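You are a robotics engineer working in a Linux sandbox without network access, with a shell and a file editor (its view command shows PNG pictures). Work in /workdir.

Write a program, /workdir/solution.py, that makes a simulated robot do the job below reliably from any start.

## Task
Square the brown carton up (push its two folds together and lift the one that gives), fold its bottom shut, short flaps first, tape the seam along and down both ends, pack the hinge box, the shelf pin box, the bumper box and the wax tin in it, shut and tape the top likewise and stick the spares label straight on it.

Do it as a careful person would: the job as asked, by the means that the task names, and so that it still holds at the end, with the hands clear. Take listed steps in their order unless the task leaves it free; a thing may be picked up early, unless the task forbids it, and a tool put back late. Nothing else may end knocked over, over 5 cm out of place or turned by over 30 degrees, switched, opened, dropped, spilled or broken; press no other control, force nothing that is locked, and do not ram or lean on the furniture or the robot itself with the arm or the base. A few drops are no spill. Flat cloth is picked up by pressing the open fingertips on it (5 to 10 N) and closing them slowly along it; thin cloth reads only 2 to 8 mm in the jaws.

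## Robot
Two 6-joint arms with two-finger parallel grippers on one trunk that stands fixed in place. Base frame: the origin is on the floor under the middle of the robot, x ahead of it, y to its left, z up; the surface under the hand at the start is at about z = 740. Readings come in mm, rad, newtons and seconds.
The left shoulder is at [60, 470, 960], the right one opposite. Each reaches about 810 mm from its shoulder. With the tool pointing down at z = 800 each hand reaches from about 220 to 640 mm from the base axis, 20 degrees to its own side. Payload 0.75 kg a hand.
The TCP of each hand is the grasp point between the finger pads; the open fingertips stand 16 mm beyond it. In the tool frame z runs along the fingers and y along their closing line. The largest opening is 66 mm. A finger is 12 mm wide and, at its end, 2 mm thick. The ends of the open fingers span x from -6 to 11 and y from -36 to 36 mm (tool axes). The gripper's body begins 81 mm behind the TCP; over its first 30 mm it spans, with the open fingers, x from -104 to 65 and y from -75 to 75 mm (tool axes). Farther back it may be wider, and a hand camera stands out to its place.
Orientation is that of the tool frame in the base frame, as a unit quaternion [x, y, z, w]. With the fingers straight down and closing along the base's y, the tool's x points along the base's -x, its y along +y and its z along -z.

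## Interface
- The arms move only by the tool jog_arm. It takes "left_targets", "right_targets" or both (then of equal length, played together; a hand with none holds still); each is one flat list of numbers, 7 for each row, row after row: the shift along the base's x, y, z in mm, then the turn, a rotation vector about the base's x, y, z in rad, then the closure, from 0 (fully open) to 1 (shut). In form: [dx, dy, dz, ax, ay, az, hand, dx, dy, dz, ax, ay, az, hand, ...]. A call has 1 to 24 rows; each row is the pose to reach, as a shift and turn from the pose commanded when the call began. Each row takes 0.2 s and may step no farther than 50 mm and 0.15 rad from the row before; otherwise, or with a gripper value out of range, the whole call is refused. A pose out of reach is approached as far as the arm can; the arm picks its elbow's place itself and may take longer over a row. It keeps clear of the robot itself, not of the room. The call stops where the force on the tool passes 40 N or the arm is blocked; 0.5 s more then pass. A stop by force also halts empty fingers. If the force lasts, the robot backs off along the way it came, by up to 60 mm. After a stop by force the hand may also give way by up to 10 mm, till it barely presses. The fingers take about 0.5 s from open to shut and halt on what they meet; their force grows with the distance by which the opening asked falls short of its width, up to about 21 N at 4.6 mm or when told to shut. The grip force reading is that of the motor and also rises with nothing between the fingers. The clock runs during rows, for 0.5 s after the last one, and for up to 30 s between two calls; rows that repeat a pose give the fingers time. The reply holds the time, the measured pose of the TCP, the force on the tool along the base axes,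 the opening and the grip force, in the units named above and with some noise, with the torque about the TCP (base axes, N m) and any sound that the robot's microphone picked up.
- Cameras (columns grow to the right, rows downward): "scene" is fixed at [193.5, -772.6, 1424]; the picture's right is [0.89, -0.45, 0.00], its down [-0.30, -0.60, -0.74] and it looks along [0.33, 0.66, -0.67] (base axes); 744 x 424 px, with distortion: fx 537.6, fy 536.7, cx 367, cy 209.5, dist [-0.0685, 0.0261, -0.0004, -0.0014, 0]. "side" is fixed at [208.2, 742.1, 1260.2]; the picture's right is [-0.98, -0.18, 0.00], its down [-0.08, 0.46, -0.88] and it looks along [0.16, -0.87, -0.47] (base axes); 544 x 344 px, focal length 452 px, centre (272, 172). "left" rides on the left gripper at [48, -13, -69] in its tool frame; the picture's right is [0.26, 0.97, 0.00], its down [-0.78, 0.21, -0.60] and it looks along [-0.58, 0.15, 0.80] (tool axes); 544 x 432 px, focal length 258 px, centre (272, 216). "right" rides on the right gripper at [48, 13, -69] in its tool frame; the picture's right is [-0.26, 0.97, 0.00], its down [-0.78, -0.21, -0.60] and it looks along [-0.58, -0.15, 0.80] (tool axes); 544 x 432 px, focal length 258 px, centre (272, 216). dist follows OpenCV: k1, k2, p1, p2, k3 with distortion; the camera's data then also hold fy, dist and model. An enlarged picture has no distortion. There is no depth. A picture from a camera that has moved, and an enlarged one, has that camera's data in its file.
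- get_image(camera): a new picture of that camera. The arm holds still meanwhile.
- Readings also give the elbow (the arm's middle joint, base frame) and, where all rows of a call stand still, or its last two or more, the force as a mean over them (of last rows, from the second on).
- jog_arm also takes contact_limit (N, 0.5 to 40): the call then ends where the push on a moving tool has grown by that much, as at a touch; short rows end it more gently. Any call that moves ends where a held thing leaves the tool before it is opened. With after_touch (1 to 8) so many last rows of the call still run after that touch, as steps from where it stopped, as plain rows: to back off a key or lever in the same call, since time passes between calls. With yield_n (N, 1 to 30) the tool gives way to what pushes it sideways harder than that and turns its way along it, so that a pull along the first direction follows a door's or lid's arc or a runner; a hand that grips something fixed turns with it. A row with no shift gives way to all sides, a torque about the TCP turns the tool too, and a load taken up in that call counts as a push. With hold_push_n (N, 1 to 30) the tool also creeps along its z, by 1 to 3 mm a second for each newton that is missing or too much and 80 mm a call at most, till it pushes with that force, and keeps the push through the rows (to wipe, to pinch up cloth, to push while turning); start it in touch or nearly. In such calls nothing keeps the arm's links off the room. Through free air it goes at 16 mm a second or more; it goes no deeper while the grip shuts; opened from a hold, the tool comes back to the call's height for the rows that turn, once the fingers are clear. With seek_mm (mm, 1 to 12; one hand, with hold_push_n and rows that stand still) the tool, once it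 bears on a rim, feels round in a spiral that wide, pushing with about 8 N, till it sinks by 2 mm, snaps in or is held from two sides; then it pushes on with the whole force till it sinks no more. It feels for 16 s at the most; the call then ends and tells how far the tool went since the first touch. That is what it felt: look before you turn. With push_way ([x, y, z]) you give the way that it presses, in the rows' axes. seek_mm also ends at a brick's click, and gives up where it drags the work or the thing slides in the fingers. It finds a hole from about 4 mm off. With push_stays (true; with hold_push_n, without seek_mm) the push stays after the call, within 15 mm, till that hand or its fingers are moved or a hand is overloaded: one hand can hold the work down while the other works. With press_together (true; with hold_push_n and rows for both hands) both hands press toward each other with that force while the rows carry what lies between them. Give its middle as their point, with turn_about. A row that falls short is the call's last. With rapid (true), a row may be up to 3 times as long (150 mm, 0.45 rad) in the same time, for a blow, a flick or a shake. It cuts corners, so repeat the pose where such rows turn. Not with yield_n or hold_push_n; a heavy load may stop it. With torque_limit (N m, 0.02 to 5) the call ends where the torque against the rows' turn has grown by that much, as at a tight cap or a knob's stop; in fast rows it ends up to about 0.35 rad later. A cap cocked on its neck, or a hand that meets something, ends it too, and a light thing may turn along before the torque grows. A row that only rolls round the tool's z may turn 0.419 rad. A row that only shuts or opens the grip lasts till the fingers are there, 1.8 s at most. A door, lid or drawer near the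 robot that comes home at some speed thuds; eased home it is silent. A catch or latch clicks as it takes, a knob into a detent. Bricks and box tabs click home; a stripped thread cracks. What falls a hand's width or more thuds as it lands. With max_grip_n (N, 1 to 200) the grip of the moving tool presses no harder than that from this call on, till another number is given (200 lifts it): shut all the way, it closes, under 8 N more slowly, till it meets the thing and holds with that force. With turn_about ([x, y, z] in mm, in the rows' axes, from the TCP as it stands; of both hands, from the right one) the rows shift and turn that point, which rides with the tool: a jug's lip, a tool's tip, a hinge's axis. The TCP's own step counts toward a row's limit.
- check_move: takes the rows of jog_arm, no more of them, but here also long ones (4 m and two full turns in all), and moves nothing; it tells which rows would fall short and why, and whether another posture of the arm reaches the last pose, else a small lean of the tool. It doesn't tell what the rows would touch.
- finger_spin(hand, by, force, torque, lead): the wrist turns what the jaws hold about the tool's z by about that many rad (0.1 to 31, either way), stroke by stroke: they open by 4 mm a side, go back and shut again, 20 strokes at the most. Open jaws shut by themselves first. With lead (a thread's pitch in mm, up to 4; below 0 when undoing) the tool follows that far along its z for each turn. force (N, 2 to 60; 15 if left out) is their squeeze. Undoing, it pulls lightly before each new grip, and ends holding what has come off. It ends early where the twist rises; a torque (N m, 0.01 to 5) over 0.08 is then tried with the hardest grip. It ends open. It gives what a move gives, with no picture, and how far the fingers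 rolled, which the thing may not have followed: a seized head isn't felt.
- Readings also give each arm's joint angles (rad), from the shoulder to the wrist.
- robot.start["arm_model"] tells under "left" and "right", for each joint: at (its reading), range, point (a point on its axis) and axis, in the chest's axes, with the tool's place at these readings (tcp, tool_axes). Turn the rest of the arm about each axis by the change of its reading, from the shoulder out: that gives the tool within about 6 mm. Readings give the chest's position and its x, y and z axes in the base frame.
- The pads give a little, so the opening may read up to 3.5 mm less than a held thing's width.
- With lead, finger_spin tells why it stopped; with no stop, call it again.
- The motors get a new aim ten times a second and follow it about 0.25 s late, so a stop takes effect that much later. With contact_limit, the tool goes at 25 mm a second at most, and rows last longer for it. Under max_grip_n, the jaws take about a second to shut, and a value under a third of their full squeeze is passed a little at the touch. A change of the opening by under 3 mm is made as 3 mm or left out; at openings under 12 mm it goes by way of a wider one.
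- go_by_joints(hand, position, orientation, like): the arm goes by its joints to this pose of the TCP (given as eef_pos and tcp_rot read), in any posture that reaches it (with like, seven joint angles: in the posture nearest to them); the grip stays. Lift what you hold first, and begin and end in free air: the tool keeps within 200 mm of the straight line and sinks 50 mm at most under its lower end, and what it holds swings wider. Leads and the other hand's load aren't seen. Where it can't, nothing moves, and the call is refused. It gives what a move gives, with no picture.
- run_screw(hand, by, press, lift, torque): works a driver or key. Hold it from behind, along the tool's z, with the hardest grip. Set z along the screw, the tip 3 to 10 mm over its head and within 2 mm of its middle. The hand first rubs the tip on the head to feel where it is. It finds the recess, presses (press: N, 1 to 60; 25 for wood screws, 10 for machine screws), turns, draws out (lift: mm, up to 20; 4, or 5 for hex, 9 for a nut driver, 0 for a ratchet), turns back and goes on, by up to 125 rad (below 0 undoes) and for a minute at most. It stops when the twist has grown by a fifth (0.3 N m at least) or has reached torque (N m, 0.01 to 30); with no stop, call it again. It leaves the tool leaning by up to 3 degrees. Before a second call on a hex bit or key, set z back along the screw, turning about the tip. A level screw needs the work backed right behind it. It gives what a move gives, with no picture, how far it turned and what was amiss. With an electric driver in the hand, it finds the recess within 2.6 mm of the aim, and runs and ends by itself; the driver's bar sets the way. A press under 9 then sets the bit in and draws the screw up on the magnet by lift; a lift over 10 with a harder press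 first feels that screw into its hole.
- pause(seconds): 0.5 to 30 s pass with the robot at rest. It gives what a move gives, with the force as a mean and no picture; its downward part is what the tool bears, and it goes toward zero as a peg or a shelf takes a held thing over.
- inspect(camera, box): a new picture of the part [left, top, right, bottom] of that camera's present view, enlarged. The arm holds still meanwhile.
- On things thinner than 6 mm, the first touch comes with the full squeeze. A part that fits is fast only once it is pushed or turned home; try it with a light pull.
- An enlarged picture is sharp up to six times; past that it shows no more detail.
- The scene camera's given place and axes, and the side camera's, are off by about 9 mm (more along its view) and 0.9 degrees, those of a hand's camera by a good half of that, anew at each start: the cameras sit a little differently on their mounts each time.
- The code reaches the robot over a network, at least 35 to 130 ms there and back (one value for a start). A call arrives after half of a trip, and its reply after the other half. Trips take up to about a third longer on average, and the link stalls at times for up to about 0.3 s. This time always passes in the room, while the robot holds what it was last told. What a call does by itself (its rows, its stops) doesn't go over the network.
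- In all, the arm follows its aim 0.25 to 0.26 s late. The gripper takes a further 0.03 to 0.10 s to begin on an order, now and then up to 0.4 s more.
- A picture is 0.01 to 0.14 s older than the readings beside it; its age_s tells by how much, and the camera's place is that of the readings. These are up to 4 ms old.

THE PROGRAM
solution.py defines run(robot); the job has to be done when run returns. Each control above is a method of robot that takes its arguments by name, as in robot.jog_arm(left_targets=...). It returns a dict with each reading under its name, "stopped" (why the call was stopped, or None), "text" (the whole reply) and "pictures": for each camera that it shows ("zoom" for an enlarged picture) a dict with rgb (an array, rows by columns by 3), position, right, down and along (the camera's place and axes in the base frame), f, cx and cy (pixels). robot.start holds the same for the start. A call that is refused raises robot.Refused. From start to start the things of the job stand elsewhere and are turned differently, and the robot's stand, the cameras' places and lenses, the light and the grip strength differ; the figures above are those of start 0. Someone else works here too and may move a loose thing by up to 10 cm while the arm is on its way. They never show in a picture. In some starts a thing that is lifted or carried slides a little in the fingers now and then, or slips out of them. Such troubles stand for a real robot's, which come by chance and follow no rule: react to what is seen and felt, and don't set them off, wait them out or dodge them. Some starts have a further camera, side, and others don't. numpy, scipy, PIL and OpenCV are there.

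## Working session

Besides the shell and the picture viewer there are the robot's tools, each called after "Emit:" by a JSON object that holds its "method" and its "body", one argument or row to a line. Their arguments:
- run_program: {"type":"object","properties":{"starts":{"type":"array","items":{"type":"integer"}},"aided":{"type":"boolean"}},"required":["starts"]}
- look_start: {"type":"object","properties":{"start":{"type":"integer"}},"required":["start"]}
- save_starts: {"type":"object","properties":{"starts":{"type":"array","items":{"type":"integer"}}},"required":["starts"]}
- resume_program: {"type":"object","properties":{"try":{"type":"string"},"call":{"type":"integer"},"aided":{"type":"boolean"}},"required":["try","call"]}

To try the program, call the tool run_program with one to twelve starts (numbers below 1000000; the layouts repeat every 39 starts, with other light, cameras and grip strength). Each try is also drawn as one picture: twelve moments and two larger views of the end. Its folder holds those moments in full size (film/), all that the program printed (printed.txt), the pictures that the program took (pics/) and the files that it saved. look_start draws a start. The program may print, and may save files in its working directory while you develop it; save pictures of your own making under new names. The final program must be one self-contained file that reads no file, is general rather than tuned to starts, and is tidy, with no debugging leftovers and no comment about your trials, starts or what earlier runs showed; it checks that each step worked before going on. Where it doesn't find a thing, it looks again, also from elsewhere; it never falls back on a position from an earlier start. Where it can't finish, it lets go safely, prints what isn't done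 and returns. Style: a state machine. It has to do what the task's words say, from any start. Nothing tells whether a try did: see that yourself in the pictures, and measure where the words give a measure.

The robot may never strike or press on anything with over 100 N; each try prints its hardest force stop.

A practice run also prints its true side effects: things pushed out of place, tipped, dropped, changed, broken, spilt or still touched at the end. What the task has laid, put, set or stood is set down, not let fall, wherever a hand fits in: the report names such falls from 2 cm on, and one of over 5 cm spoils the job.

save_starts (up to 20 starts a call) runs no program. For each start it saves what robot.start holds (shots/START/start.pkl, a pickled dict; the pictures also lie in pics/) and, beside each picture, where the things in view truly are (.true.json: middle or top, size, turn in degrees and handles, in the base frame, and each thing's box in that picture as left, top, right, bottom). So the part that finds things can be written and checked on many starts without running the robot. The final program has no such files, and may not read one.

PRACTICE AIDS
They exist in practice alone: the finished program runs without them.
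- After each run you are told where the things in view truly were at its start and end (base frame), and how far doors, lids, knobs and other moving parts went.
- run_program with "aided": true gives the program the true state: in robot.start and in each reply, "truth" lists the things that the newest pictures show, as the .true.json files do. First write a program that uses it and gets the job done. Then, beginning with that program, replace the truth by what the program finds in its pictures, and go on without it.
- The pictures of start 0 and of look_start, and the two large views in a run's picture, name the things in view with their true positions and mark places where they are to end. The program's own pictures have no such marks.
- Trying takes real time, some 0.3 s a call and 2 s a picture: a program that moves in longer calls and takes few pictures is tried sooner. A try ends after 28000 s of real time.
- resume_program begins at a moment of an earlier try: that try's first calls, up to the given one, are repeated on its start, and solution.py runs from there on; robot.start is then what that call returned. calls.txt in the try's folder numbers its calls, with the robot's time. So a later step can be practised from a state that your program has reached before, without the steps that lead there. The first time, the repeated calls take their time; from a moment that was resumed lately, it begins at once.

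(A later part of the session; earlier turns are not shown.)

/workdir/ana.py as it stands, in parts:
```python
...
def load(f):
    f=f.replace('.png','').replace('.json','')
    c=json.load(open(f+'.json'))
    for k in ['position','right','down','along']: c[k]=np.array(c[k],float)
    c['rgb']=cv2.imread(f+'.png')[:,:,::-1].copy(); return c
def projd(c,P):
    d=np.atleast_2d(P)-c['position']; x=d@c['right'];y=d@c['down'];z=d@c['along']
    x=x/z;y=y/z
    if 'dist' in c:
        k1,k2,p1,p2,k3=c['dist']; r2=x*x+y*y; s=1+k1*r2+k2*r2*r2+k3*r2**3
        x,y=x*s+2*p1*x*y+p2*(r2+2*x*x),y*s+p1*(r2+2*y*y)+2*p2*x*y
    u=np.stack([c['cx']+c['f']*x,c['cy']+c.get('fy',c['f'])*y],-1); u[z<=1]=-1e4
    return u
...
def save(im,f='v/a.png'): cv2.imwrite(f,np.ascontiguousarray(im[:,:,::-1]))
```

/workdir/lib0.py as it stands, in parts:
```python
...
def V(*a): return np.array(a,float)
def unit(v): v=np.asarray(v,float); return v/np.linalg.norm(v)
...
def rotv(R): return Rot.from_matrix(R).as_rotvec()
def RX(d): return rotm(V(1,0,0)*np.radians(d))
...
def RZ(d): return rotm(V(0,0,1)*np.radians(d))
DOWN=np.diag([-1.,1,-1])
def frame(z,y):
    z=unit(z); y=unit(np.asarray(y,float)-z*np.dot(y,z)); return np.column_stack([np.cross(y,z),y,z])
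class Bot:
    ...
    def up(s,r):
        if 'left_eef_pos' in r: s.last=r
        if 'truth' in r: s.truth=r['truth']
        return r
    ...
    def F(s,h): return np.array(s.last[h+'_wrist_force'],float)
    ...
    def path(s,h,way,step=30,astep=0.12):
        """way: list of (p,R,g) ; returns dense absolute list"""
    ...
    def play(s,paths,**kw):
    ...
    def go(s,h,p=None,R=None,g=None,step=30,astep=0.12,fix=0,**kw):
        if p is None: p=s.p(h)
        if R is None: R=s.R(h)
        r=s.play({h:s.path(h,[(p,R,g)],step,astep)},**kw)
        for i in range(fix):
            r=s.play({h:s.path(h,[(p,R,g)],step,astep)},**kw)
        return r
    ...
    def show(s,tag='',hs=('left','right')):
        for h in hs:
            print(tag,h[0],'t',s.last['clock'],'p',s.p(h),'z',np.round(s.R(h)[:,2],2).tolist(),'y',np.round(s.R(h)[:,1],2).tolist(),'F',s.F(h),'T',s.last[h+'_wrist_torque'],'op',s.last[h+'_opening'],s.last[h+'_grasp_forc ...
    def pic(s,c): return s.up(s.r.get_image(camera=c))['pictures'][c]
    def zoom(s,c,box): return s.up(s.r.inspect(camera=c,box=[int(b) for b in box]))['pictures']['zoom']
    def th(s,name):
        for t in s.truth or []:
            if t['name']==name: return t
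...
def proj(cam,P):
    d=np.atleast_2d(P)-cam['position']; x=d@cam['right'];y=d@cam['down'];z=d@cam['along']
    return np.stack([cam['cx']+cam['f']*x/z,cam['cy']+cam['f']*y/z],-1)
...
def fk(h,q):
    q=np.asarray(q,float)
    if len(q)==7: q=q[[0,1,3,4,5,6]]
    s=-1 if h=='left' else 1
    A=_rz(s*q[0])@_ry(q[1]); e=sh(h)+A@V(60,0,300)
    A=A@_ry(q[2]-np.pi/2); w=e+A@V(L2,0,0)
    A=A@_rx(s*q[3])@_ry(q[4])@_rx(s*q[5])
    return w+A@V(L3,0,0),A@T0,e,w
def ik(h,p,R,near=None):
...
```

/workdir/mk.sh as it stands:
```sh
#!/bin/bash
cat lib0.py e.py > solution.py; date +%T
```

```bash
cd /workdir; python3 - <<'E'
from ana import *
L=pickle.load(open('runs/012_start0/log.pkl','rb'))
ims=[]
for c,p,R in L:
    v=unit(p-c['position']); ax=0 if abs(R[:,1]@v)>0.7 else 1
    s=2.6
    A,Z=np.meshgrid(np.arange(-140,140,1/s),np.arange(-220,40,1/s))
    P=p+A.reshape(-1,1)*R[:,ax]+Z.reshape(-1,1)*R[:,2]
    u=projd(c,P).astype(np.float32)
    im=cv2.remap(c['rgb'],u[:,0].reshape(A.shape),u[:,1].reshape(A.shape),cv2.INTER_LINEAR)
    im=(255*(im/255.)**0.55).astype(np.uint8)
    for a in range(-140,140,20):
        for z in range(-220,40,20): cv2.circle(im,(int((a+140)*s),int((z+220)*s)),2 if a==0 or z==0 else 1,(255,0,0),-1)
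    cv2.putText(im,'xy'[ax],(10,30),0,1,(0,0,255),2)
    ims.append(im)
save(np.vstack([np.hstack(ims[:2]),np.hstack(ims[2:])]))
E
```

```text
(no output)
```

View /workdir/v/a.png

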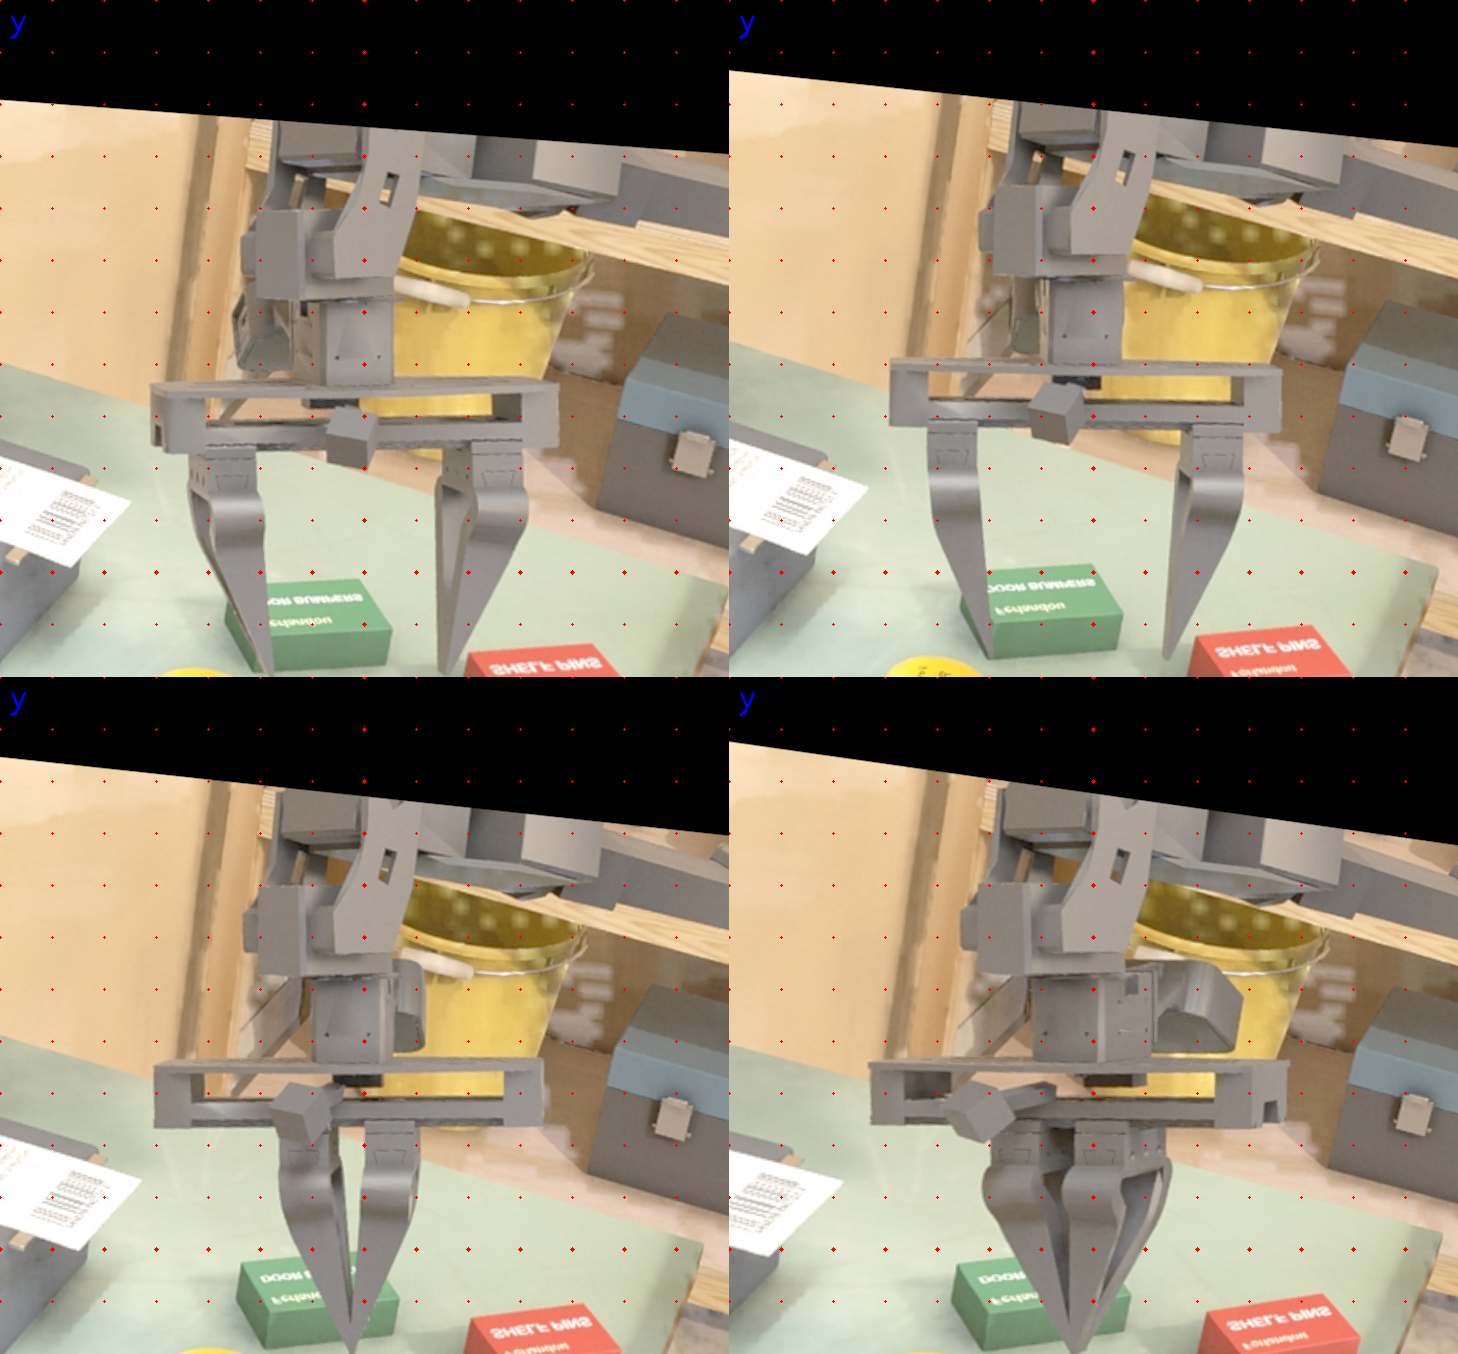

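```bash
cd /workdir; cat > e.py <<'E'
def run(robot):
    b=Bot(robot)
    cam=robot.start['pictures']['scene']
    P=V(330,-10,860)
    v=unit(P-cam['position']); z=unit(cam['down']-v*(cam['down']@v))
    out=[]
    b.go('left',V(330,50,950),DOWN)
    for y,g in ((v,1),(v,0)):
        R=frame(z,y); print(ik('left',P,R))
        b.go('left',P,R,g,fix=1); b.show('',['left'])
        u=proj(cam,P-70*z)[0]
        c=b.zoom('scene',[u[0]-150,max(0,u[1]-85),u[0]+150,u[1]+85]); out.append((c,b.p('left'),b.R('left')))
    pickle.dump(out,open('log.pkl','wb'))
E
./mk.sh
```

```text
06:00:56
```

Emit:
{"method": "resume_program", "body": {
  "try": "012_start0",
  "call": 1,
  "aided": true
}}

```text
start 0: the program crashed; ended at 3 s after 0 calls; force stops 0; side effects: none; picture: runs/013_start0/film.png
truly, at the start (base frame, mm): brown carton middle [460.0, -98.0, 742.0], turned -90.0 degrees; hinge box middle [367.0, 90.0, 760.0], turned -70.0 degrees; brown carton inside top [415.0, -98.0, 828.0], turned -90.0 degrees; shelf pin box middle [328.0, 222.0, 755.0], turned 138.0 degrees; bumper box middle [453.0, 215.0, 752.0], turned 140.0 degrees; wax tin middle [465.0, 92.0, 757.0], turned -99.0 degrees; spares label middle [605.0, 142.0, 815.0], turned -90.0 degrees; brown carton back bottom flap middle [366.0, -268.0, 752.0], turned to 0.0 degrees (shut 90.0, open 0.0); brown carton front bottom flap middle [366.0, -98.0, 742.0], turned to 0.0 degrees (shut 90.0, open 0.0); brown carton back wall middle [460.0, -268.0, 752.0], turned to 178.0 degrees (shut 90.0, open 0.0); brown carton left bottom flap middle [370.0, -63.0, 749.0], turned to 0.0 degrees (shut 90.0, open 0.0); brown carton right bottom flap middle [370.0, -303.0, 745.0], turned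 to -0.0 degrees (shut 90.0, open 0.0); brown carton left wall middle [460.0, -63.0, 749.0], turned to 2.0 degrees (shut 90.0, open 0.0); brown carton right wall middle [460.0, -303.0, 745.0], turned to 2.0 degrees (shut 90.0, open 0.0); brown carton back top flap middle [554.0, -268.0, 752.0], turned to 0.0 degrees (shut 90.0, open 0.0); brown carton front top flap middle [554.0, -98.0, 742.0], turned to 0.0 degrees (shut 90.0, open 0.0)
truly, at the end (base frame, mm): brown carton middle [460.0, -98.0, 742.0], turned -90.0 degrees; hinge box middle [367.0, 90.0, 760.0], turned -70.0 degrees; brown carton inside top [415.0, -98.0, 828.0], turned -90.0 degrees; shelf pin box middle [328.0, 222.0, 755.0], turned 138.0 degrees; bumper box middle [453.0, 215.0, 752.0], turned 140.0 degrees; wax tin middle [465.0, 92.0, 757.0], turned -99.0 degrees; spares label middle [605.0, 142.0, 815.0], turned -90.0 degrees; red tape gun middle [474.0, -529.0, 769.0], turned 10.0 degrees; packing tape roll middle [460.0, -693.0, 764.0], turned 90.0 degrees; brown carton right bottom flap middle [370.0, -303.0, 745.0], turned to -0.0 degrees (shut 90.0, open 0.0); brown carton back bottom flap middle [366.0, -268.0, 752.0], turned to 0.0 degrees (shut 90.0, open 0.0); brown carton back wall middle [460.0, -268.0, 752.0], turned to 178.0 degrees (shut 90.0, open 0.0); marker pen middle [640.0, -697.0, 747.0], turned -20.0 degrees; long divider middle [515.0, -879.0, 767.0], turned 0.0 degrees; brown carton back top flap middle [554.0, -268.0, 752.0], turned to 0.0 degrees (shut 90.0, open 0.0); brown carton left bottom flap middle [370.0, -63.0, 749.0], turned to 0.0 degrees (shut 90.0, open 0.0)
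truly, parts that move: brown carton back bottom flap turns from 90 (shut) to 0 (open) degrees: 0 at the start, 0 to 0 on the way, 0 at the end; brown carton front bottom flap turns from 90 (shut) to 0 (open) degrees: 0 at the start, 0 to 0 on the way, 0 at the end; brown carton back wall turns from 90 (shut) to 0 (open) degrees: 178 at the start, 178 to 178 on the way, 178 at the end; brown carton left bottom flap turns from 90 (shut) to 0 (open) degrees: 0 at the start, 0 to 0 on the way, 0 at the end; brown carton right bottom flap turns from 90 (shut) to 0 (open) degrees: -0 at the start, -0 to -0 on the way, -0 at the end; brown carton left wall turns from 90 (shut) to 0 (open) degrees: 2 at the start, 2 to 2 on the way, 2 at the end; brown carton right wall turns from 90 (shut) to 0 (open) degrees: 2 at the start, 2 to 2 on the way, 2 at the end; brown carton back top flap turns from 90 (shut) to 0 (open) degrees: 0 at the start, 0 to 0 on the way, 0 at the end
Traceback (most recent call last):
  File "solution.py", line 114, in run
    cam=robot.start['pictures']['scene']
        ~~~~~~~~~~~~~~~~~~~~~~~^^^^^^^^^
KeyError: 'scene'
```

```bash
cd /workdir; cat runs/013_start0/printed.txt | tail -5
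```

```text
  File "solution.py", line 114, in run
    cam=robot.start['pictures']['scene']
        ~~~~~~~~~~~~~~~~~~~~~~~^^^^^^^^^
KeyError: 'scene'
```

```bash
cd /workdir; sed -i "s/cam=robot.start\['pictures'\]\['scene'\]/cam=b.pic('scene')/" e.py; ./mk.sh
```

```text
06:01:34
```

Emit:
{"method": "resume_program", "body": {
  "try": "012_start0",
  "call": 1,
  "aided": true
}}

```text
start 0: the program ran to its end; ended at 9 s after 8 calls; force stops 0; side effects: none; picture: runs/014_start0/film.png
truly, at the start (base frame, mm): brown carton middle [460.0, -98.0, 742.0], turned -90.0 degrees; hinge box middle [367.0, 90.0, 760.0], turned -70.0 degrees; brown carton inside top [415.0, -98.0, 828.0], turned -90.0 degrees; shelf pin box middle [328.0, 222.0, 755.0], turned 138.0 degrees; bumper box middle [453.0, 215.0, 752.0], turned 140.0 degrees; wax tin middle [465.0, 92.0, 757.0], turned -99.0 degrees; spares label middle [605.0, 142.0, 815.0], turned -90.0 degrees; brown carton back bottom flap middle [366.0, -268.0, 752.0], turned to 0.0 degrees (shut 90.0, open 0.0); brown carton front bottom flap middle [366.0, -98.0, 742.0], turned to 0.0 degrees (shut 90.0, open 0.0); brown carton back wall middle [460.0, -268.0, 752.0], turned to 178.0 degrees (shut 90.0, open 0.0); brown carton left bottom flap middle [370.0, -63.0, 749.0], turned to 0.0 degrees (shut 90.0, open 0.0); brown carton right bottom flap middle [370.0, -303.0, 745.0], turned to -0.0 degrees (shut 90.0, open 0.0); brown carton left wall middle [460.0, -63.0, 749.0], turned to 2.0 degrees (shut 90.0, open 0.0); brown carton right wall middle [460.0, -303.0, 745.0], turned to 2.0 degrees (shut 90.0, open 0.0); brown carton back top flap middle [554.0, -268.0, 752.0],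 turned to 0.0 degrees (shut 90.0, open 0.0); brown carton front top flap middle [554.0, -98.0, 742.0], turned to 0.0 degrees (shut 90.0, open 0.0)
truly, at the end (base frame, mm): brown carton middle [460.0, -98.0, 742.0], turned -90.0 degrees; hinge box middle [367.0, 90.0, 760.0], turned -70.0 degrees; brown carton inside top [415.0, -98.0, 828.0], turned -90.0 degrees; shelf pin box middle [328.0, 222.0, 755.0], turned 138.0 degrees; bumper box middle [453.0, 215.0, 752.0], turned 140.0 degrees; wax tin middle [465.0, 92.0, 757.0], turned -99.0 degrees; spares label middle [605.0, 142.0, 815.0], turned -90.0 degrees; brown carton left bottom flap middle [370.0, -63.0, 749.0], turned to 0.0 degrees (shut 90.0, open 0.0); brown carton front bottom flap middle [366.0, -98.0, 742.0], turned to 0.0 degrees (shut 90.0, open 0.0); brown carton left wall middle [460.0, -63.0, 749.0], turned to 2.0 degrees (shut 90.0, open 0.0); red tape gun middle [474.0, -529.0, 769.0], turned 10.0 degrees; packing tape roll middle [460.0, -693.0, 764.0], turned 90.0 degrees; brown carton left top flap middle [550.0, -63.0, 749.0], turned to 0.0 degrees (shut 90.0, open 0.0); brown carton front top flap middle [554.0, -98.0, 742.0], turned to 0.0 degrees (shut 90.0, open 0.0); brown carton back bottom flap middle [366.0, -268.0, 752.0], turned to 0.0 degrees (shut 90.0, open 0.0); brown carton right bottom flap middle [370.0, -303.0, 745.0], turned to -0.0 degrees (shut 90.0, open 0.0)
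truly, parts that move: brown carton back bottom flap turns from 90 (shut) to 0 (open) degrees: 0 at the start, 0 to 0 on the way, 0 at the end; brown carton front bottom flap turns from 90 (shut) to 0 (open) degrees: 0 at the start, 0 to 0 on the way, 0 at the end; brown carton back wall turns from 90 (shut) to 0 (open) degrees: 178 at the start, 178 to 178 on the way, 178 at the end; brown carton left bottom flap turns from 90 (shut) to 0 (open) degrees: 0 at the start, 0 to 0 on the way, 0 at the end; brown carton right bottom flap turns from 90 (shut) to 0 (open) degrees: -0 at the start, -0 to -0 on the way, -0 at the end; brown carton left wall turns from 90 (shut) to 0 (open) degrees: 2 at the start, 2 to 2 on the way, 2 at the end; brown carton right wall turns from 90 (shut) to 0 (open) degrees: 2 at the start, 2 to 2 on the way, 2 at the end; brown carton back top flap turns from 90 (shut) to 0 (open) degrees: 0 at the start, 0 to 0 on the way, 0 at the end
[0.8 0.7 1.4 0.8 1.  0.2]
 l t 7.7 p [330.8 -11.4 859.7] z [-0.29, -0.54, -0.79] y [0.14, 0.79, -0.6] F [-0.7 -0.2  1.9] T [-0.02, -0.05, 0.13] op 0.0 15.9 q [0.85, 0.67, 0.0, 1.4, 0.78, 0.97, 0.19]
[0.8 0.7 1.4 0.8 1.  0.2]
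 l t 9.3 p [329.4  -8.8 858.2] z [-0.3, -0.53, -0.79] y [0.14, 0.8, -0.59] F [-0.7  1.3  0.6] T [-0.09, -0.01, 0.01] op 65.9 0.1 q [0.85, 0.67, 0.0, 1.4, 0.76, 0.98, 0.2]
```

```bash
cd /workdir; python3 - <<'E'
from ana import *
L=pickle.load(open('runs/014_start0/log.pkl','rb'))
ims=[]
for c,p,R in L:
    v=unit(p-c['position']); ax=0 if abs(R[:,1]@v)>0.7 else 1
    s=2.6
    A,Z=np.meshgrid(np.arange(-140,140,1/s),np.arange(-220,60,1/s))
    P=p+A.reshape(-1,1)*R[:,ax]+Z.reshape(-1,1)*R[:,2]
    u=projd(c,P).astype(np.float32)
    im=cv2.remap(c['rgb'],u[:,0].reshape(A.shape),u[:,1].reshape(A.shape),cv2.INTER_LINEAR)
    im=(255*(im/255.)**0.55).astype(np.uint8)
    for a in range(-140,140,20):
        for z in range(-220,60,20): cv2.circle(im,(int((a+140)*s),int((z+220)*s)),2 if a==0 or z==0 else 1,(255,0,0),-1)
    cv2.putText(im,'xy'[ax],(10,30),0,1,(0,0,255),2)
    ims.append(im)
save(np.hstack(ims[:2]))
E
```

```text
(no output)
```

View /workdir/v/a.png

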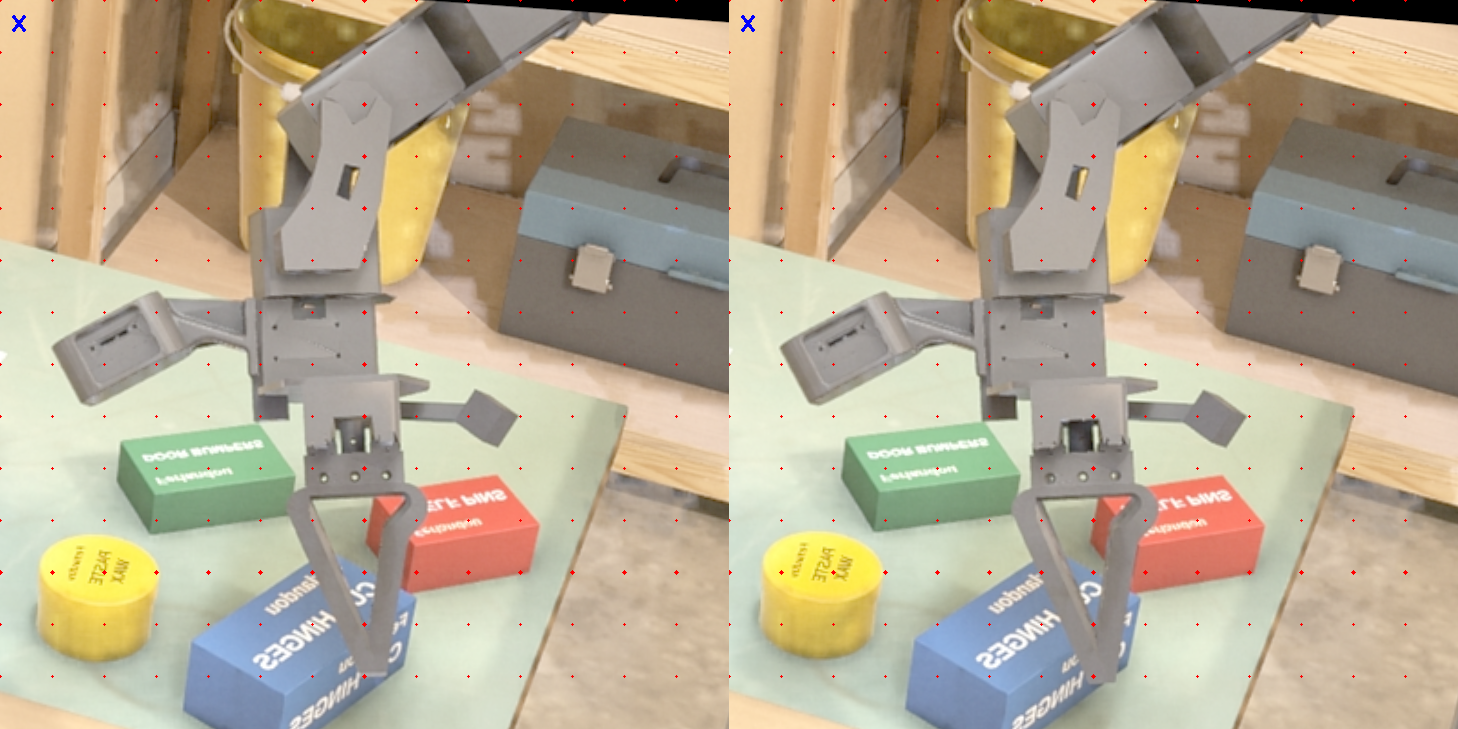

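```bash
cd /workdir; cat >> lib0.py <<'E'
KQ=V(65,300,240,65,140,50)
def jac(h,q):
    q=np.asarray(q,float)
    if len(q)==7: q=q[[0,1,3,4,5,6]]
    J=np.zeros((6,6)); p0,R0,_,_=fk(h,q)
    for j in range(6):
        d=np.zeros(6);d[j]=1e-5; p1,R1,_,_=fk(h,q+d); J[:3,j]=(p1-p0)/1e-2; J[3:,j]=rotv(R1@R0.T)/1e-5
    return J
def comp(h,q,F):
    J=jac(h,q); d=J@((J[:3].T@F)/KQ); return d[:3]*1000,d[3:]
def nudge(b,d,n=1,hold=1,**kw):
    a={}
    n=max([n]+[int(np.ceil(max(np.linalg.norm(dp)/40,np.linalg.norm(dw)/.12))) for dp,dw in d.values()])
    for h,(dp,dw) in d.items():
        rows=[]
        for i in list(range(1,n+1))+[n]*hold: rows+=[*(dp*i/n),*(dw*i/n),b.g[h]]
        a[h+'_targets']=[float(x) for x in rows]
    r=b.up(b.r.jog_arm(**a,**kw))
    if r['stopped']: print('STOP',r['stopped'][:90])
    return r
def brief(b,tag=''):
    t=b.th('brown carton right wall') or b.th('brown carton left wall'); c=b.th('brown carton')
    print(tag,'L',b.p('left'),b.F('left'),'R',b.p('right'),b.F('right'),'w',t and t['now'],c and (c['centre'],c['yaw'],c['tilt']))
E
cat > e.py <<'E'
def run(robot):
    b=Bot(robot)
    R={'left':RX(-12)@RZ(90)@DOWN,'right':RX(10)@RZ(-90)@DOWN}
    b.play({'left':b.path('left',[(V(460,45,860),R['left'],0.2)]),'right':b.path('right',[(V(460,-410,860),R['right'],0.2)])})
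    for i in range(2): b.play({'left':b.path('left',[(V(460,40,775),R['left'],0.2)]),'right':b.path('right',[(V(460,-406,775),R['right'],0.2)])})
    P={}
    for h in ('left','right'):
        r=b.go(h,b.p(h)-V(0,0,50),step=5,contact_limit=5); P[h]=b.p(h)+V(0,0,1); P[h][0]=460
    brief(b,'touch')
    P['left'][1]=31
    def step(dF,dR=V(0,0,0),free=True):
        d={}
        for h,s in (('left',-1),('right',1)):
            e=P[h]-b.p(h)
            if h=='right': e[1]=0; e=e+dR; P[h]=P[h]+dR
            dp,dw=comp(h,b.q(h),V(0,s*dF,0))
            d[h]=(dp+0.8*e,dw+0.8*rotv(R[h]@b.R(h).T))
        nudge(b,d,2,2); brief(b,f'dF{dF}')
    step(0,V(0,12,0)); step(0)
    for i in range(5): step(5)
    b.pic('left');b.pic('right')
    for i in range(4): step(0,V(0,1,8))
E
./mk.sh
```

```text
06:02:33
```

Emit:
{"method": "run_program", "body": {
  "starts": [0],
  "aided": true
}}

```text
start 0: the program ran to its end; ended at 24 s after 18 calls; force stops 0; side effects: spares is still touched; spares right is still touched; spares left is still touched; picture: runs/015_start0/film.png
truly, at the start (base frame, mm): brown carton middle [460.0, -98.0, 742.0], turned -90.0 degrees; hinge box middle [367.0, 90.0, 760.0], turned -70.0 degrees; brown carton inside top [415.0, -98.0, 828.0], turned -90.0 degrees; shelf pin box middle [328.0, 222.0, 755.0], turned 138.0 degrees; bumper box middle [453.0, 215.0, 752.0], turned 140.0 degrees; wax tin middle [465.0, 92.0, 757.0], turned -99.0 degrees; spares label middle [605.0, 142.0, 815.0], turned -90.0 degrees; brown carton back bottom flap middle [366.0, -268.0, 752.0], turned to 0.0 degrees (shut 90.0, open 0.0); brown carton front bottom flap middle [366.0, -98.0, 742.0], turned to 0.0 degrees (shut 90.0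, open 0.0); brown carton back wall middle [460.0, -268.0, 752.0], turned to 178.0 degrees (shut 90.0, open 0.0); brown carton left bottom flap middle [370.0, -63.0, 749.0], turned to 0.0 degrees (shut 90.0, open 0.0); brown carton right bottom flap middle [370.0, -303.0, 745.0], turned to -0.0 degrees (shut 90.0, open 0.0); brown carton left wall middle [460.0, -63.0, 749.0], turned to 2.0 degrees (shut 90.0, open 0.0); brown carton right wall middle [460.0, -303.0, 745.0], turned to 2.0 degrees (shut 90.0, open 0.0); brown carton back top flap middle [554.0, -268.0, 752.0], turned to 0.0 degrees (shut 90.0, open 0.0); brown carton front top flap middle [554.0, -98.0, 742.0], turned to 0.0 degrees (shut 90.0, open 0.0)
truly, at the end (base frame, mm): brown carton middle [456.0, -101.0, 750.0], turned -89.0 degrees; hinge box middle [367.0, 90.0, 760.0], turned -70.0 degrees; brown carton inside top [411.0, -96.0, 836.0], turned -89.0 degrees; shelf pin box middle [328.0, 222.0, 755.0], turned 138.0 degrees; bumper box middle [453.0, 215.0, 752.0], turned 140.0 degrees; wax tin middle [465.0, 92.0, 757.0], turned -99.0 degrees; spares label middle [605.0, 142.0, 815.0], turned -90.0 degrees; brown carton left wall middle [455.0, -65.0, 754.0], turned to 2.0 degrees (shut 90.0, open 0.0); brown carton right wall middle [459.0, -305.0, 766.0], turned to 2.0 degrees (shut 90.0, open 0.0); red tape gun middle [474.0, -529.0, 769.0], turned 10.0 degrees; brown carton left top flap middle [545.0, -64.0, 754.0], turned to 0.0 degrees (shut 90.0, open 0.0); brown carton right bottom flap middle [369.0, -306.0, 766.0], turned to -0.0 degrees (shut 90.0, open 0.0); brown carton back wall middle [459.0, -270.0, 771.0], turned to 178.0 degrees (shut 90.0, open 0.0); brown carton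 left bottom flap middle [366.0, -66.0, 754.0], turned to 0.0 degrees (shut 90.0, open 0.0); brown carton right top flap middle [549.0, -304.0, 766.0], turned to -0.0 degrees (shut 90.0, open 0.0); brown carton front top flap middle [550.0, -99.0, 750.0], turned to 0.0 degrees (shut 90.0, open 0.0)
truly, parts that move: brown carton back bottom flap turns from 90 (shut) to 0 (open) degrees: 0 at the start, 0 to 0 on the way, 0 at the end; brown carton front bottom flap turns from 90 (shut) to 0 (open) degrees: 0 at the start, 0 to 0 on the way, 0 at the end; brown carton back wall turns from 90 (shut) to 0 (open) degrees: 178 at the start, 177.8 to 178 on the way, 178 at the end; brown carton left bottom flap turns from 90 (shut) to 0 (open) degrees: 0 at the start, 0 to 0 on the way, 0 at the end; brown carton right bottom flap turns from 90 (shut) to 0 (open) degrees: -0 at the start, -0 to -0 on the way, -0 at the end; brown carton left wall turns from 90 (shut) to 0 (open) degrees: 2 at the start, 2 to 2.2 on the way, 2 at the end; brown carton right wall turns from 90 (shut) to 0 (open) degrees: 2 at the start, 2 to 2.2 on the way, 2 at the end; brown carton back top flap turns from 90 (shut) to 0 (open) degrees: 0 at the start, 0 to 0 on the way, 0 at the end
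STOP stopped in row 6 (left hand): the force on the tool changed by as much as was asked; the commanded pose now lies on the row's line, as far along as the tool got
STOP stopped in row 6 (right hand): the force on the tool changed by as much as was asked; the commanded pose now lies on the row's line, as far along as the tool got
touch L [461.   40.  758.3] [-2.2  2.9  0.2] R [ 460.2 -406.   758.5] [ 0.2  0.9 -0.1] w 2.0 ([460.0, -98.0, 742.0], -90.0, 0)
dF0 L [463.  36. 762.] [-7.6  8.2  1.3] R [ 459.3 -400.6  758.3] [ 2.2 -1.5 -0.8] w 2.0 ([460.0, -96.0, 742.0], -90.0, 0)
dF0 L [463.8  35.3 759.8] [-8.2 10.3  3.8] R [ 459.6 -400.7  758.2] [ 4.1 -1.8  0.2] w 2.0 ([460.0, -97.0, 742.0], -90.0, 0)
dF5 L [463.6  34.2 759.5] [0.4 9.2 6.3] R [ 460.5 -401.2  758.5] [ 5.4 -7.  -2.1] w 2.0 ([460.0, -97.0, 742.0], -90.0, 0)
dF5 L [463.4  33.9 759.4] [-6.3 23.7  6.2] R [ 459.1 -401.5  758.8] [ -0.2 -14.4  -2.2] w 2.0 ([460.0, -97.0, 742.0], -90.0, 0)
dF5 L [463.6  32.6 759.5] [-9.2 33.1  7.7] R [ 461.1 -402.3  760.1] [  0.1 -20.4  -2.4] w 2.0 ([461.0, -98.0, 742.0], -90.0, 0)
STOP stopped in row 4 (left hand): the arm was blocked (hand on something outside); the command
dF5 L [463.6  32.6 760.1] [-1.8  1.9  2.3] R [ 462.8 -402.7  760.8] [ 0.8 -1.2 -0.8] w 2.2 ([461.0, -99.0, 742.0], -89.0, 0)
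dF5 L [463.2  32.5 758.3] [ 7.8 -1.8  1.3] R [ 462.2 -402.9  760.6] [ 2.8 -5.4  0. ] w 2.0 ([461.0, -99.0, 742.0], -89.0, 0)
dF0 L [461.2  32.  758.3] [ 9.2 -1.9  1.8] R [ 458.4 -403.3  760.8] [ 5.5 -6.  -3.1] w 2.0 ([457.0, -100.0, 742.0], -89.0, 0)
dF0 L [460.8  32.1 758.3] [ 7.2 -0.1  0.4] R [ 458.3 -402.9  771.5] [ 5.2 -6.2 -4. ] w 2.0 ([456.0, -100.0, 745.0], -89.0, 2)
dF0 L [460.5  31.8 758.3] [ 7.9 -0.9 -0.7] R [ 457.8 -402.8  779.6] [ 0.4 -5.6 -3.3] w 2.0 ([456.0, -100.0, 747.0], -89.0, 3)
dF0 L [459.3  31.1 758.2] [ 9.4 -2.9  0. ] R [ 458.3 -402.9  787.5] [ 0.5 -6.  -4.3] w 2.0 ([456.0, -101.0, 750.0], -89.0, 4)
```

```bash
cd /workdir; cat runs/015_start0/calls.txt | tr '\n' ';'; cat > e.py <<'E'
def run(robot):
    b=Bot(robot,{'left':.2,'right':.2})
    R={'left':RX(-12)@RZ(90)@DOWN,'right':RX(10)@RZ(-90)@DOWN}
    P={h:b.p(h) for h in R}
    def step(dF,dR=V(0,0,0),dFl=None):
        d={}
        for h,s in (('left',-1),('right',1)):
            e=P[h]-b.p(h)
            if h=='right': e[1]=0; e=e+dR; P[h]=P[h]+dR
            dp,dw=comp(h,b.q(h),V(0,s*dF,0) if (h=='right' or dFl is None) else dFl)
            if h=='left': e[2]=0
            d[h]=(dp+0.8*e,dw+0.8*rotv(R[h]@b.R(h).T))
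        nudge(b,d,2,2); brief(b,f'dF{dF}')
    step(0,V(0,0,25),V(0,0,-12)); step(0,V(0,2,25),V(0,0,0))
    for i in range(10):
        step(2.5,dFl=V(0,-1.7,0))
        if b.th('brown carton right wall')['now']>5: break
    b.pic('side')
E
./mk.sh
```

```text
1 3.4 s jog_arm;2 4.7 s jog_arm;3 5.5 s jog_arm;4 7.3 s jog_arm;5 9.0 s jog_arm;6 10.4 s jog_arm;7 11.8 s jog_arm;8 13.1 s jog_arm;9 14.5 s jog_arm;10 15.9 s jog_arm;11 17.1 s jog_arm;12 18.5 s jog_arm;13 18.5 s get_image;14 18.6 s get_image;15 20.0 s jog_arm;16 21.3 s jog_arm;17 22.7 s jog_arm;18 24.1 s jog_arm;06:04:45
```

Emit:
{"method": "resume_program", "body": {
  "try": "015_start0",
  "call": 8,
  "aided": true
}}

```text
start 0: the program ran to its end; ended at 29 s after 13 calls; force stops 0; side effects: spares is still touched; spares right is still touched; spares left is still touched; picture: runs/016_start0/film.png
truly, at the start (base frame, mm): brown carton middle [460.0, -98.0, 742.0], turned -90.0 degrees; hinge box middle [367.0, 90.0, 760.0], turned -70.0 degrees; brown carton inside top [415.0, -98.0, 828.0], turned -90.0 degrees; shelf pin box middle [328.0, 222.0, 755.0], turned 138.0 degrees; bumper box middle [453.0, 215.0, 752.0], turned 140.0 degrees; wax tin middle [465.0, 92.0, 757.0], turned -99.0 degrees; spares label middle [605.0, 142.0, 815.0], turned -90.0 degrees; brown carton back bottom flap middle [366.0, -268.0, 752.0], turned to 0.0 degrees (shut 90.0, open 0.0); brown carton front bottom flap middle [366.0, -98.0, 742.0], turned to 0.0 degrees (shut 90.0, open 0.0); brown carton back wall middle [460.0, -268.0, 752.0], turned to 178.0 degrees (shut 90.0, open 0.0); brown carton left bottom flap middle [370.0, -63.0, 749.0], turned to 0.0 degrees (shut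 90.0, open 0.0); brown carton right bottom flap middle [370.0, -303.0, 745.0], turned to -0.0 degrees (shut 90.0, open 0.0); brown carton left wall middle [460.0, -63.0, 749.0], turned to 2.0 degrees (shut 90.0, open 0.0); brown carton right wall middle [460.0, -303.0, 745.0], turned to 2.0 degrees (shut 90.0, open 0.0); brown carton back top flap middle [554.0, -268.0, 752.0], turned to 0.0 degrees (shut 90.0, open 0.0); brown carton front top flap middle [554.0, -98.0, 742.0], turned to 0.0 degrees (shut 90.0, open 0.0)
truly, at the end (base frame, mm): brown carton middle [459.0, -96.0, 757.0], turned -90.0 degrees; hinge box middle [367.0, 90.0, 760.0], turned -70.0 degrees; brown carton inside top [415.0, -86.0, 843.0], turned -90.0 degrees; shelf pin box middle [328.0, 222.0, 755.0], turned 138.0 degrees; bumper box middle [453.0, 215.0, 752.0], turned 140.0 degrees; wax tin middle [465.0, 92.0, 757.0], turned -99.0 degrees; spares label middle [605.0, 142.0, 815.0], turned -90.0 degrees; brown carton left wall middle [459.0, -61.0, 759.0], turned to 2.1 degrees (shut 90.0, open 0.0); brown carton right wall middle [461.0, -300.0, 785.0], turned to 2.1 degrees (shut 90.0, open 0.0); brown carton left top flap middle [549.0, -60.0, 759.0], turned to 0.0 degrees (shut 90.0, open 0.0); brown carton right bottom flap middle [371.0, -300.0, 785.0], turned to -0.0 degrees (shut 90.0, open 0.0); brown carton left bottom flap middle [369.0, -61.0, 759.0], turned to 0.0 degrees (shut 90.0, open 0.0); brown carton back wall middle [461.0, -264.0, 787.0], turned to 177.9 degrees (shut 90.0, open 0.0); brown carton right top flap middle [551.0, -299.0, 785.0], turned to -0.0 degrees (shut 90.0, open 0.0); red tape gun middle [474.0, -529.0, 769.0], turned 10.0 degrees; brown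 carton front top flap middle [553.0, -96.0, 756.0], turned to 0.0 degrees (shut 90.0, open 0.0)
truly, parts that move: brown carton back bottom flap turns from 90 (shut) to 0 (open) degrees: 0 at the start, 0 to 0 on the way, 0 at the end; brown carton front bottom flap turns from 90 (shut) to 0 (open) degrees: 0 at the start, 0 to 0 on the way, 0 at the end; brown carton back wall turns from 90 (shut) to 0 (open) degrees: 178 at the start, 177.9 to 178 on the way, 177.9 at the end; brown carton left bottom flap turns from 90 (shut) to 0 (open) degrees: 0 at the start, 0 to 0 on the way, 0 at the end; brown carton right bottom flap turns from 90 (shut) to 0 (open) degrees: -0 at the start, -0 to -0 on the way, -0 at the end; brown carton left wall turns from 90 (shut) to 0 (open) degrees: 2 at the start, 2 to 2.1 on the way, 2.1 at the end; brown carton right wall turns from 90 (shut) to 0 (open) degrees: 2 at the start, 2 to 2.1 on the way, 2.1 at the end; brown carton back top flap turns from 90 (shut) to 0 (open) degrees: 0 at the start, 0 to 0 on the way, 0 at the end
dF0 L [463.8  33.9 759.2] [ 2.   8.2 16.3] R [ 456.9 -401.2  774.9] [ 1.8 -5.9 -3.6] w 2.0 ([459.0, -98.0, 746.0], -90.0, 2)
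dF0 L [463.8  33.9 759.2] [ 1.1  7.5 15.9] R [ 459.7 -398.3  801.6] [ 1.  -6.4 -4.4] w 2.0 ([460.0, -97.0, 754.0], -90.0, 6)
dF2.5 L [463.8  33.7 759.1] [ 6.2  6.  15. ] R [ 462.1 -397.5  807.5] [ 2.1 -8.7 -3.4] w 2.0 ([461.0, -97.0, 756.0], -89.0, 7)
dF2.5 L [463.8  33.7 759.1] [ 7.2  7.6 15.2] R [ 463.1 -397.2  809.8] [ -0.2 -10.5  -2.3] w 2.0 ([461.0, -97.0, 757.0], -89.0, 7)
dF2.5 L [463.6  33.7 759.1] [-0.3 16.1 13.6] R [ 462.9 -397.2  810.2] [  2.4 -13.2  -1.3] w 2.0 ([461.0, -97.0, 757.0], -89.0, 7)
dF2.5 L [463.7  33.6 759.1] [-4.7 21.2 14.5] R [ 462.8 -397.2  810.3] [  2.8 -18.1  -0.4] w 2.0 ([461.0, -97.0, 757.0], -89.0, 7)
dF2.5 L [463.6  33.6 759.1] [-5.1 22.8 14.4] R [ 461.9 -397.3  810.4] [  2.1 -19.8   2.3] w 2.0 ([461.0, -97.0, 757.0], -89.0, 7)
dF2.5 L [463.5  33.6 759. ] [ 2.7 17.9 15.3] R [ 461.9 -397.2  810.5] [ -3.5 -22.9   1.8] w 2.0 ([461.0, -97.0, 757.0], -89.0, 7)
STOP stopped in row 3 (right hand): the arm was blocked (hand on something outside); the comman
dF2.5 L [463.5  34.2 759.9] [-4.8  4.7  1.5] R [ 462.4 -396.9  810.3] [ 0.5 -0.3 -1.2] w 2.0 ([461.0, -97.0, 757.0], -89.0, 7)
dF2.5 L [463.7  34.2 759.9] [-0.7  3.3  1.4] R [ 462.4 -396.8  810.4] [ 1.9 -2.3  0.4] w 2.0 ([461.0, -97.0, 757.0], -89.0, 7)
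dF2.5 L [464.4  34.2 758.3] [ 8.3 -4.   2.5] R [ 461.8 -396.9  809.4] [ 2.5 -4.4  0.7] w 2.1 ([461.0, -97.0, 757.0], -89.0, 7)
dF2.5 L [463.6  34.7 758.2] [-2.   7.8  0.8] R [ 460.1 -396.6  809.5] [-1.9 -7.2  0.8] w 2.1 ([459.0, -96.0, 757.0], -90.0, 7)
```

```bash
cd /workdir; cat > e.py <<'E'
def run(robot):
    b=Bot(robot,{'left':.2,'right':.2})
    def trial(tl,tr,lift):
        R={'left':RX(-tl)@RZ(90)@DOWN,'right':RX(tr)@RZ(-90)@DOWN}
        c=b.th('brown carton')['centre']
        T={'left':V(c[0],c[1]+130,742)-R['left']@V(7,0,16),'right':V(c[0],c[1]-300,742)-R['right']@V(7,0,16)}
        for dz in (30,16,16): b.play({h:b.path(h,[(T[h]+V(0,0,dz),R[h],0.2)]) for h in R})
        P={}
        for h in R:
            r=b.up(robot.jog_arm(**{h+'_targets':sum([[0,0,-4*i,0,0,0,.2] for i in range(1,12)],[])},contact_limit=5)); P[h]=V(T[h][0],T[h][1],b.p(h)[2]+1)
        P['left'][1]-=8
        def step(dF,dR=V(0,0,0),dFl=None):
            d={}
            for h,s in (('left',-1),('right',1)):
                e=P[h]-b.p(h)
                if h=='right': e[1]=0; e=e+dR; P[h]=P[h]+dR
                dp,dw=comp(h,b.q(h),V(0,s*dF,0) if (h=='right' or dFl is None) else dFl)
                if h=='left' and dFl is not None: e[2]=0
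                d[h]=(dp+0.8*e,dw+0.8*rotv(R[h]@b.R(h).T))
            r=nudge(b,d,2,2)
            print(round(-b.F('right')[1]),b.th('brown carton right wall')['now'],b.th('brown carton')['tilt'],end=' | ')
            return r['stopped'] or b.th('brown carton right wall')['now']>4
        step(0,V(0,14,0)); step(5); step(0,V(0,0,lift),V(0,0,-10))
        for i in range(7):
            if step(3,dFl=V(0,-2,0)): break
        print(); brief(b,f'{tl} {tr}')
        if b.th('brown carton right wall')['now']>4: return True
        b.pic('right')
        nudge(b,{'right':(V(0,0,-lift),V(0,0,0))})
        b.play({h:b.path(h,[(b.p(h)+V(0,s*20,5),R[h],0.2)]) for h,s in(('left',1),('right',-1))})
        b.play({h:b.path(h,[(T[h]+V(0,0,40),R[h],0.2)]) for h in R})
    for tl,tr in ((25,-8),(14,4),(30,30)):
        if trial(tl,tr,18): break
E
./mk.sh
```

```text
06:07:01
```

Emit:
{"method": "resume_program", "body": {
  "try": "015_start0",
  "call": 3,
  "aided": true
}}

```text
start 0: the program ran to its end; ended at 62 s after 47 calls; force stops 1, the hardest at 48 N; side effects: spares right is still touched; spares back is still touched; spares left is still touched; picture: runs/017_start0/film.png
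truly, at the start (base frame, mm): brown carton middle [460.0, -98.0, 742.0], turned -90.0 degrees; hinge box middle [367.0, 90.0, 760.0], turned -70.0 degrees; brown carton inside top [415.0, -98.0, 828.0], turned -90.0 degrees; shelf pin box middle [328.0, 222.0, 755.0], turned 138.0 degrees; bumper box middle [453.0, 215.0, 752.0], turned 140.0 degrees; wax tin middle [465.0, 92.0, 757.0], turned -99.0 degrees; spares label middle [605.0, 142.0, 815.0], turned -90.0 degrees; brown carton back bottom flap middle [366.0, -268.0, 752.0], turned to 0.0 degrees (shut 90.0, open 0.0); brown carton front bottom flap middle [366.0, -98.0, 742.0], turned to 0.0 degrees (shut 90.0, open 0.0); brown carton back wall middle [460.0, -268.0, 752.0], turned to 178.0 degrees (shut 90.0, open 0.0); brown carton left bottom flap middle [370.0, -63.0, 749.0], turned to 0.0 degrees (shut 90.0, open 0.0); brown carton right bottom flap middle [370.0, -303.0, 745.0], turned to -0.0 degrees (shut 90.0, open 0.0); brown carton left wall middle [460.0, -63.0, 749.0], turned to 2.0 degrees (shut 90.0, open 0.0); brown carton right wall middle [460.0, -303.0, 745.0], turned to 2.0 degrees (shut 90.0, open 0.0); brown carton back top flap middle [554.0, -268.0, 752.0], turned to 0.0 degrees (shut 90.0, open 0.0); brown carton front top flap middle [554.0, -98.0, 742.0], turned to 0.0 degrees (shut 90.0, open 0.0)
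truly, at the end (base frame, mm): brown carton middle [463.0, -92.0, 742.0], turned -89.0 degrees; hinge box middle [367.0, 90.0, 760.0], turned -70.0 degrees; brown carton inside top [418.0, -93.0, 828.0], turned -89.0 degrees; shelf pin box middle [328.0, 222.0, 755.0], turned 138.0 degrees; bumper box middle [453.0, 215.0, 752.0], turned 140.0 degrees; wax tin middle [463.0, 95.0, 757.0], turned -98.0 degrees; spares label middle [605.0, 142.0, 815.0], turned -90.0 degrees; brown carton left wall middle [462.0, -56.0, 757.0], turned to 7.7 degrees (shut 90.0, open 0.0); brown carton right wall middle [466.0, -297.0, 753.0], turned to 7.7 degrees (shut 90.0, open 0.0); brown carton left bottom flap middle [372.0, -58.0, 757.0], turned to -0.1 degrees (shut 90.0, open 0.0); brown carton right bottom flap middle [376.0, -298.0, 753.0], turned to -0.1 degrees (shut 90.0, open 0.0); red tape gun middle [474.0, -527.0, 769.0], turned 9.0 degrees; brown carton left top flap middle [552.0, -54.0, 757.0], turned to 0.0 degrees (shut 90.0, open 0.0); brown carton back wall middle [466.0, -260.0, 768.0], turned to 172.4 degrees (shut 90.0, open 0.0); brown carton right top flap middle [556.0, -295.0, 753.0], turned to 0.0 degrees (shut 90.0, open 0.0); brown carton front bottom flap middle [369.0, -94.0, 742.0], turned to 0.3 degrees (shut 90.0, open 0.0)
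truly, parts that move: brown carton back bottom flap turns from 90 (shut) to 0 (open) degrees: 0 at the start, 0 to 0.3 on the way, 0.3 at the end; brown carton front bottom flap turns from 90 (shut) to 0 (open) degrees: 0 at the start, 0 to 0.4 on the way, 0.3 at the end; brown carton back wall turns from 90 (shut) to 0 (open) degrees: 178 at the start, 172.4 to 178 on the way, 172.4 at the end; brown carton left bottom flap turns from 90 (shut) to 0 (open) degrees: 0 at the start, -0.2 to 0 on the way, -0.1 at the end; brown carton right bottom flap turns from 90 (shut) to 0 (open) degrees: -0 at the start, -0.1 to -0 on the way, -0.1 at the end; brown carton left wall turns from 90 (shut) to 0 (open) degrees: 2 at the start, 2 to 7.7 on the way, 7.7 at the end; brown carton right wall turns from 90 (shut) to 0 (open) degrees: 2 at the start, 2 to 7.7 on the way, 7.7 at the end; brown carton back top flap turns from 90 (shut) to 0 (open) degrees: 0 at the start, 0 to 0.2 on the way, 0.2 at the end
2 2.0 2 | 9 2.0 2 | 6 2.0 1 | 10 2.0 1 | 12 2.0 1 | 17 2.0 1 | 21 2.0 1 | STOP stopped in row 3 (left hand): the force on the tool passed its limit at 48 N (the readings
0 2.0 2 | 
25 -8 L [462.8  40.4 760.1] [-2.9  2.2  3.2] R [ 460.7 -393.5  781.7] [ 1.  -0.2 -0.2] w 2.0 ([461.0, -96.0, 746.0], -91.0, 2)
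2 2.0 0 | 8 2.0 0 | 6 2.0 1 | 10 2.0 2 | 13 2.0 2 | 16 2.0 2 | 20 2.0 2 | 22 2.0 3 | STOP stopped in row 3 (right hand): the arm was blocked (hand on something outside); the comman
0 2.0 0 | 
14 4 L [463.8  36.4 763.5] [-3.3  4.6  1.3] R [ 463.3 -397.6  777.5] [ 0.1 -0.1  0.3] w 2.0 ([463.0, -95.0, 742.0], -90.0, 0)
2 2.0 0 | 5 2.0 0 | 5 2.0 1 | 8 2.0 2 | 12 2.0 2 | 15 2.0 2 | 17 7.7 0 | 
30 30 L [461.7  39.1 765.3] [ 1.3 10.6 11.3] R [ 464.5 -396.8  780.5] [  0.1 -16.9  -2.8] w 7.7 ([463.0, -92.0, 742.0], -89.0, 0)
```

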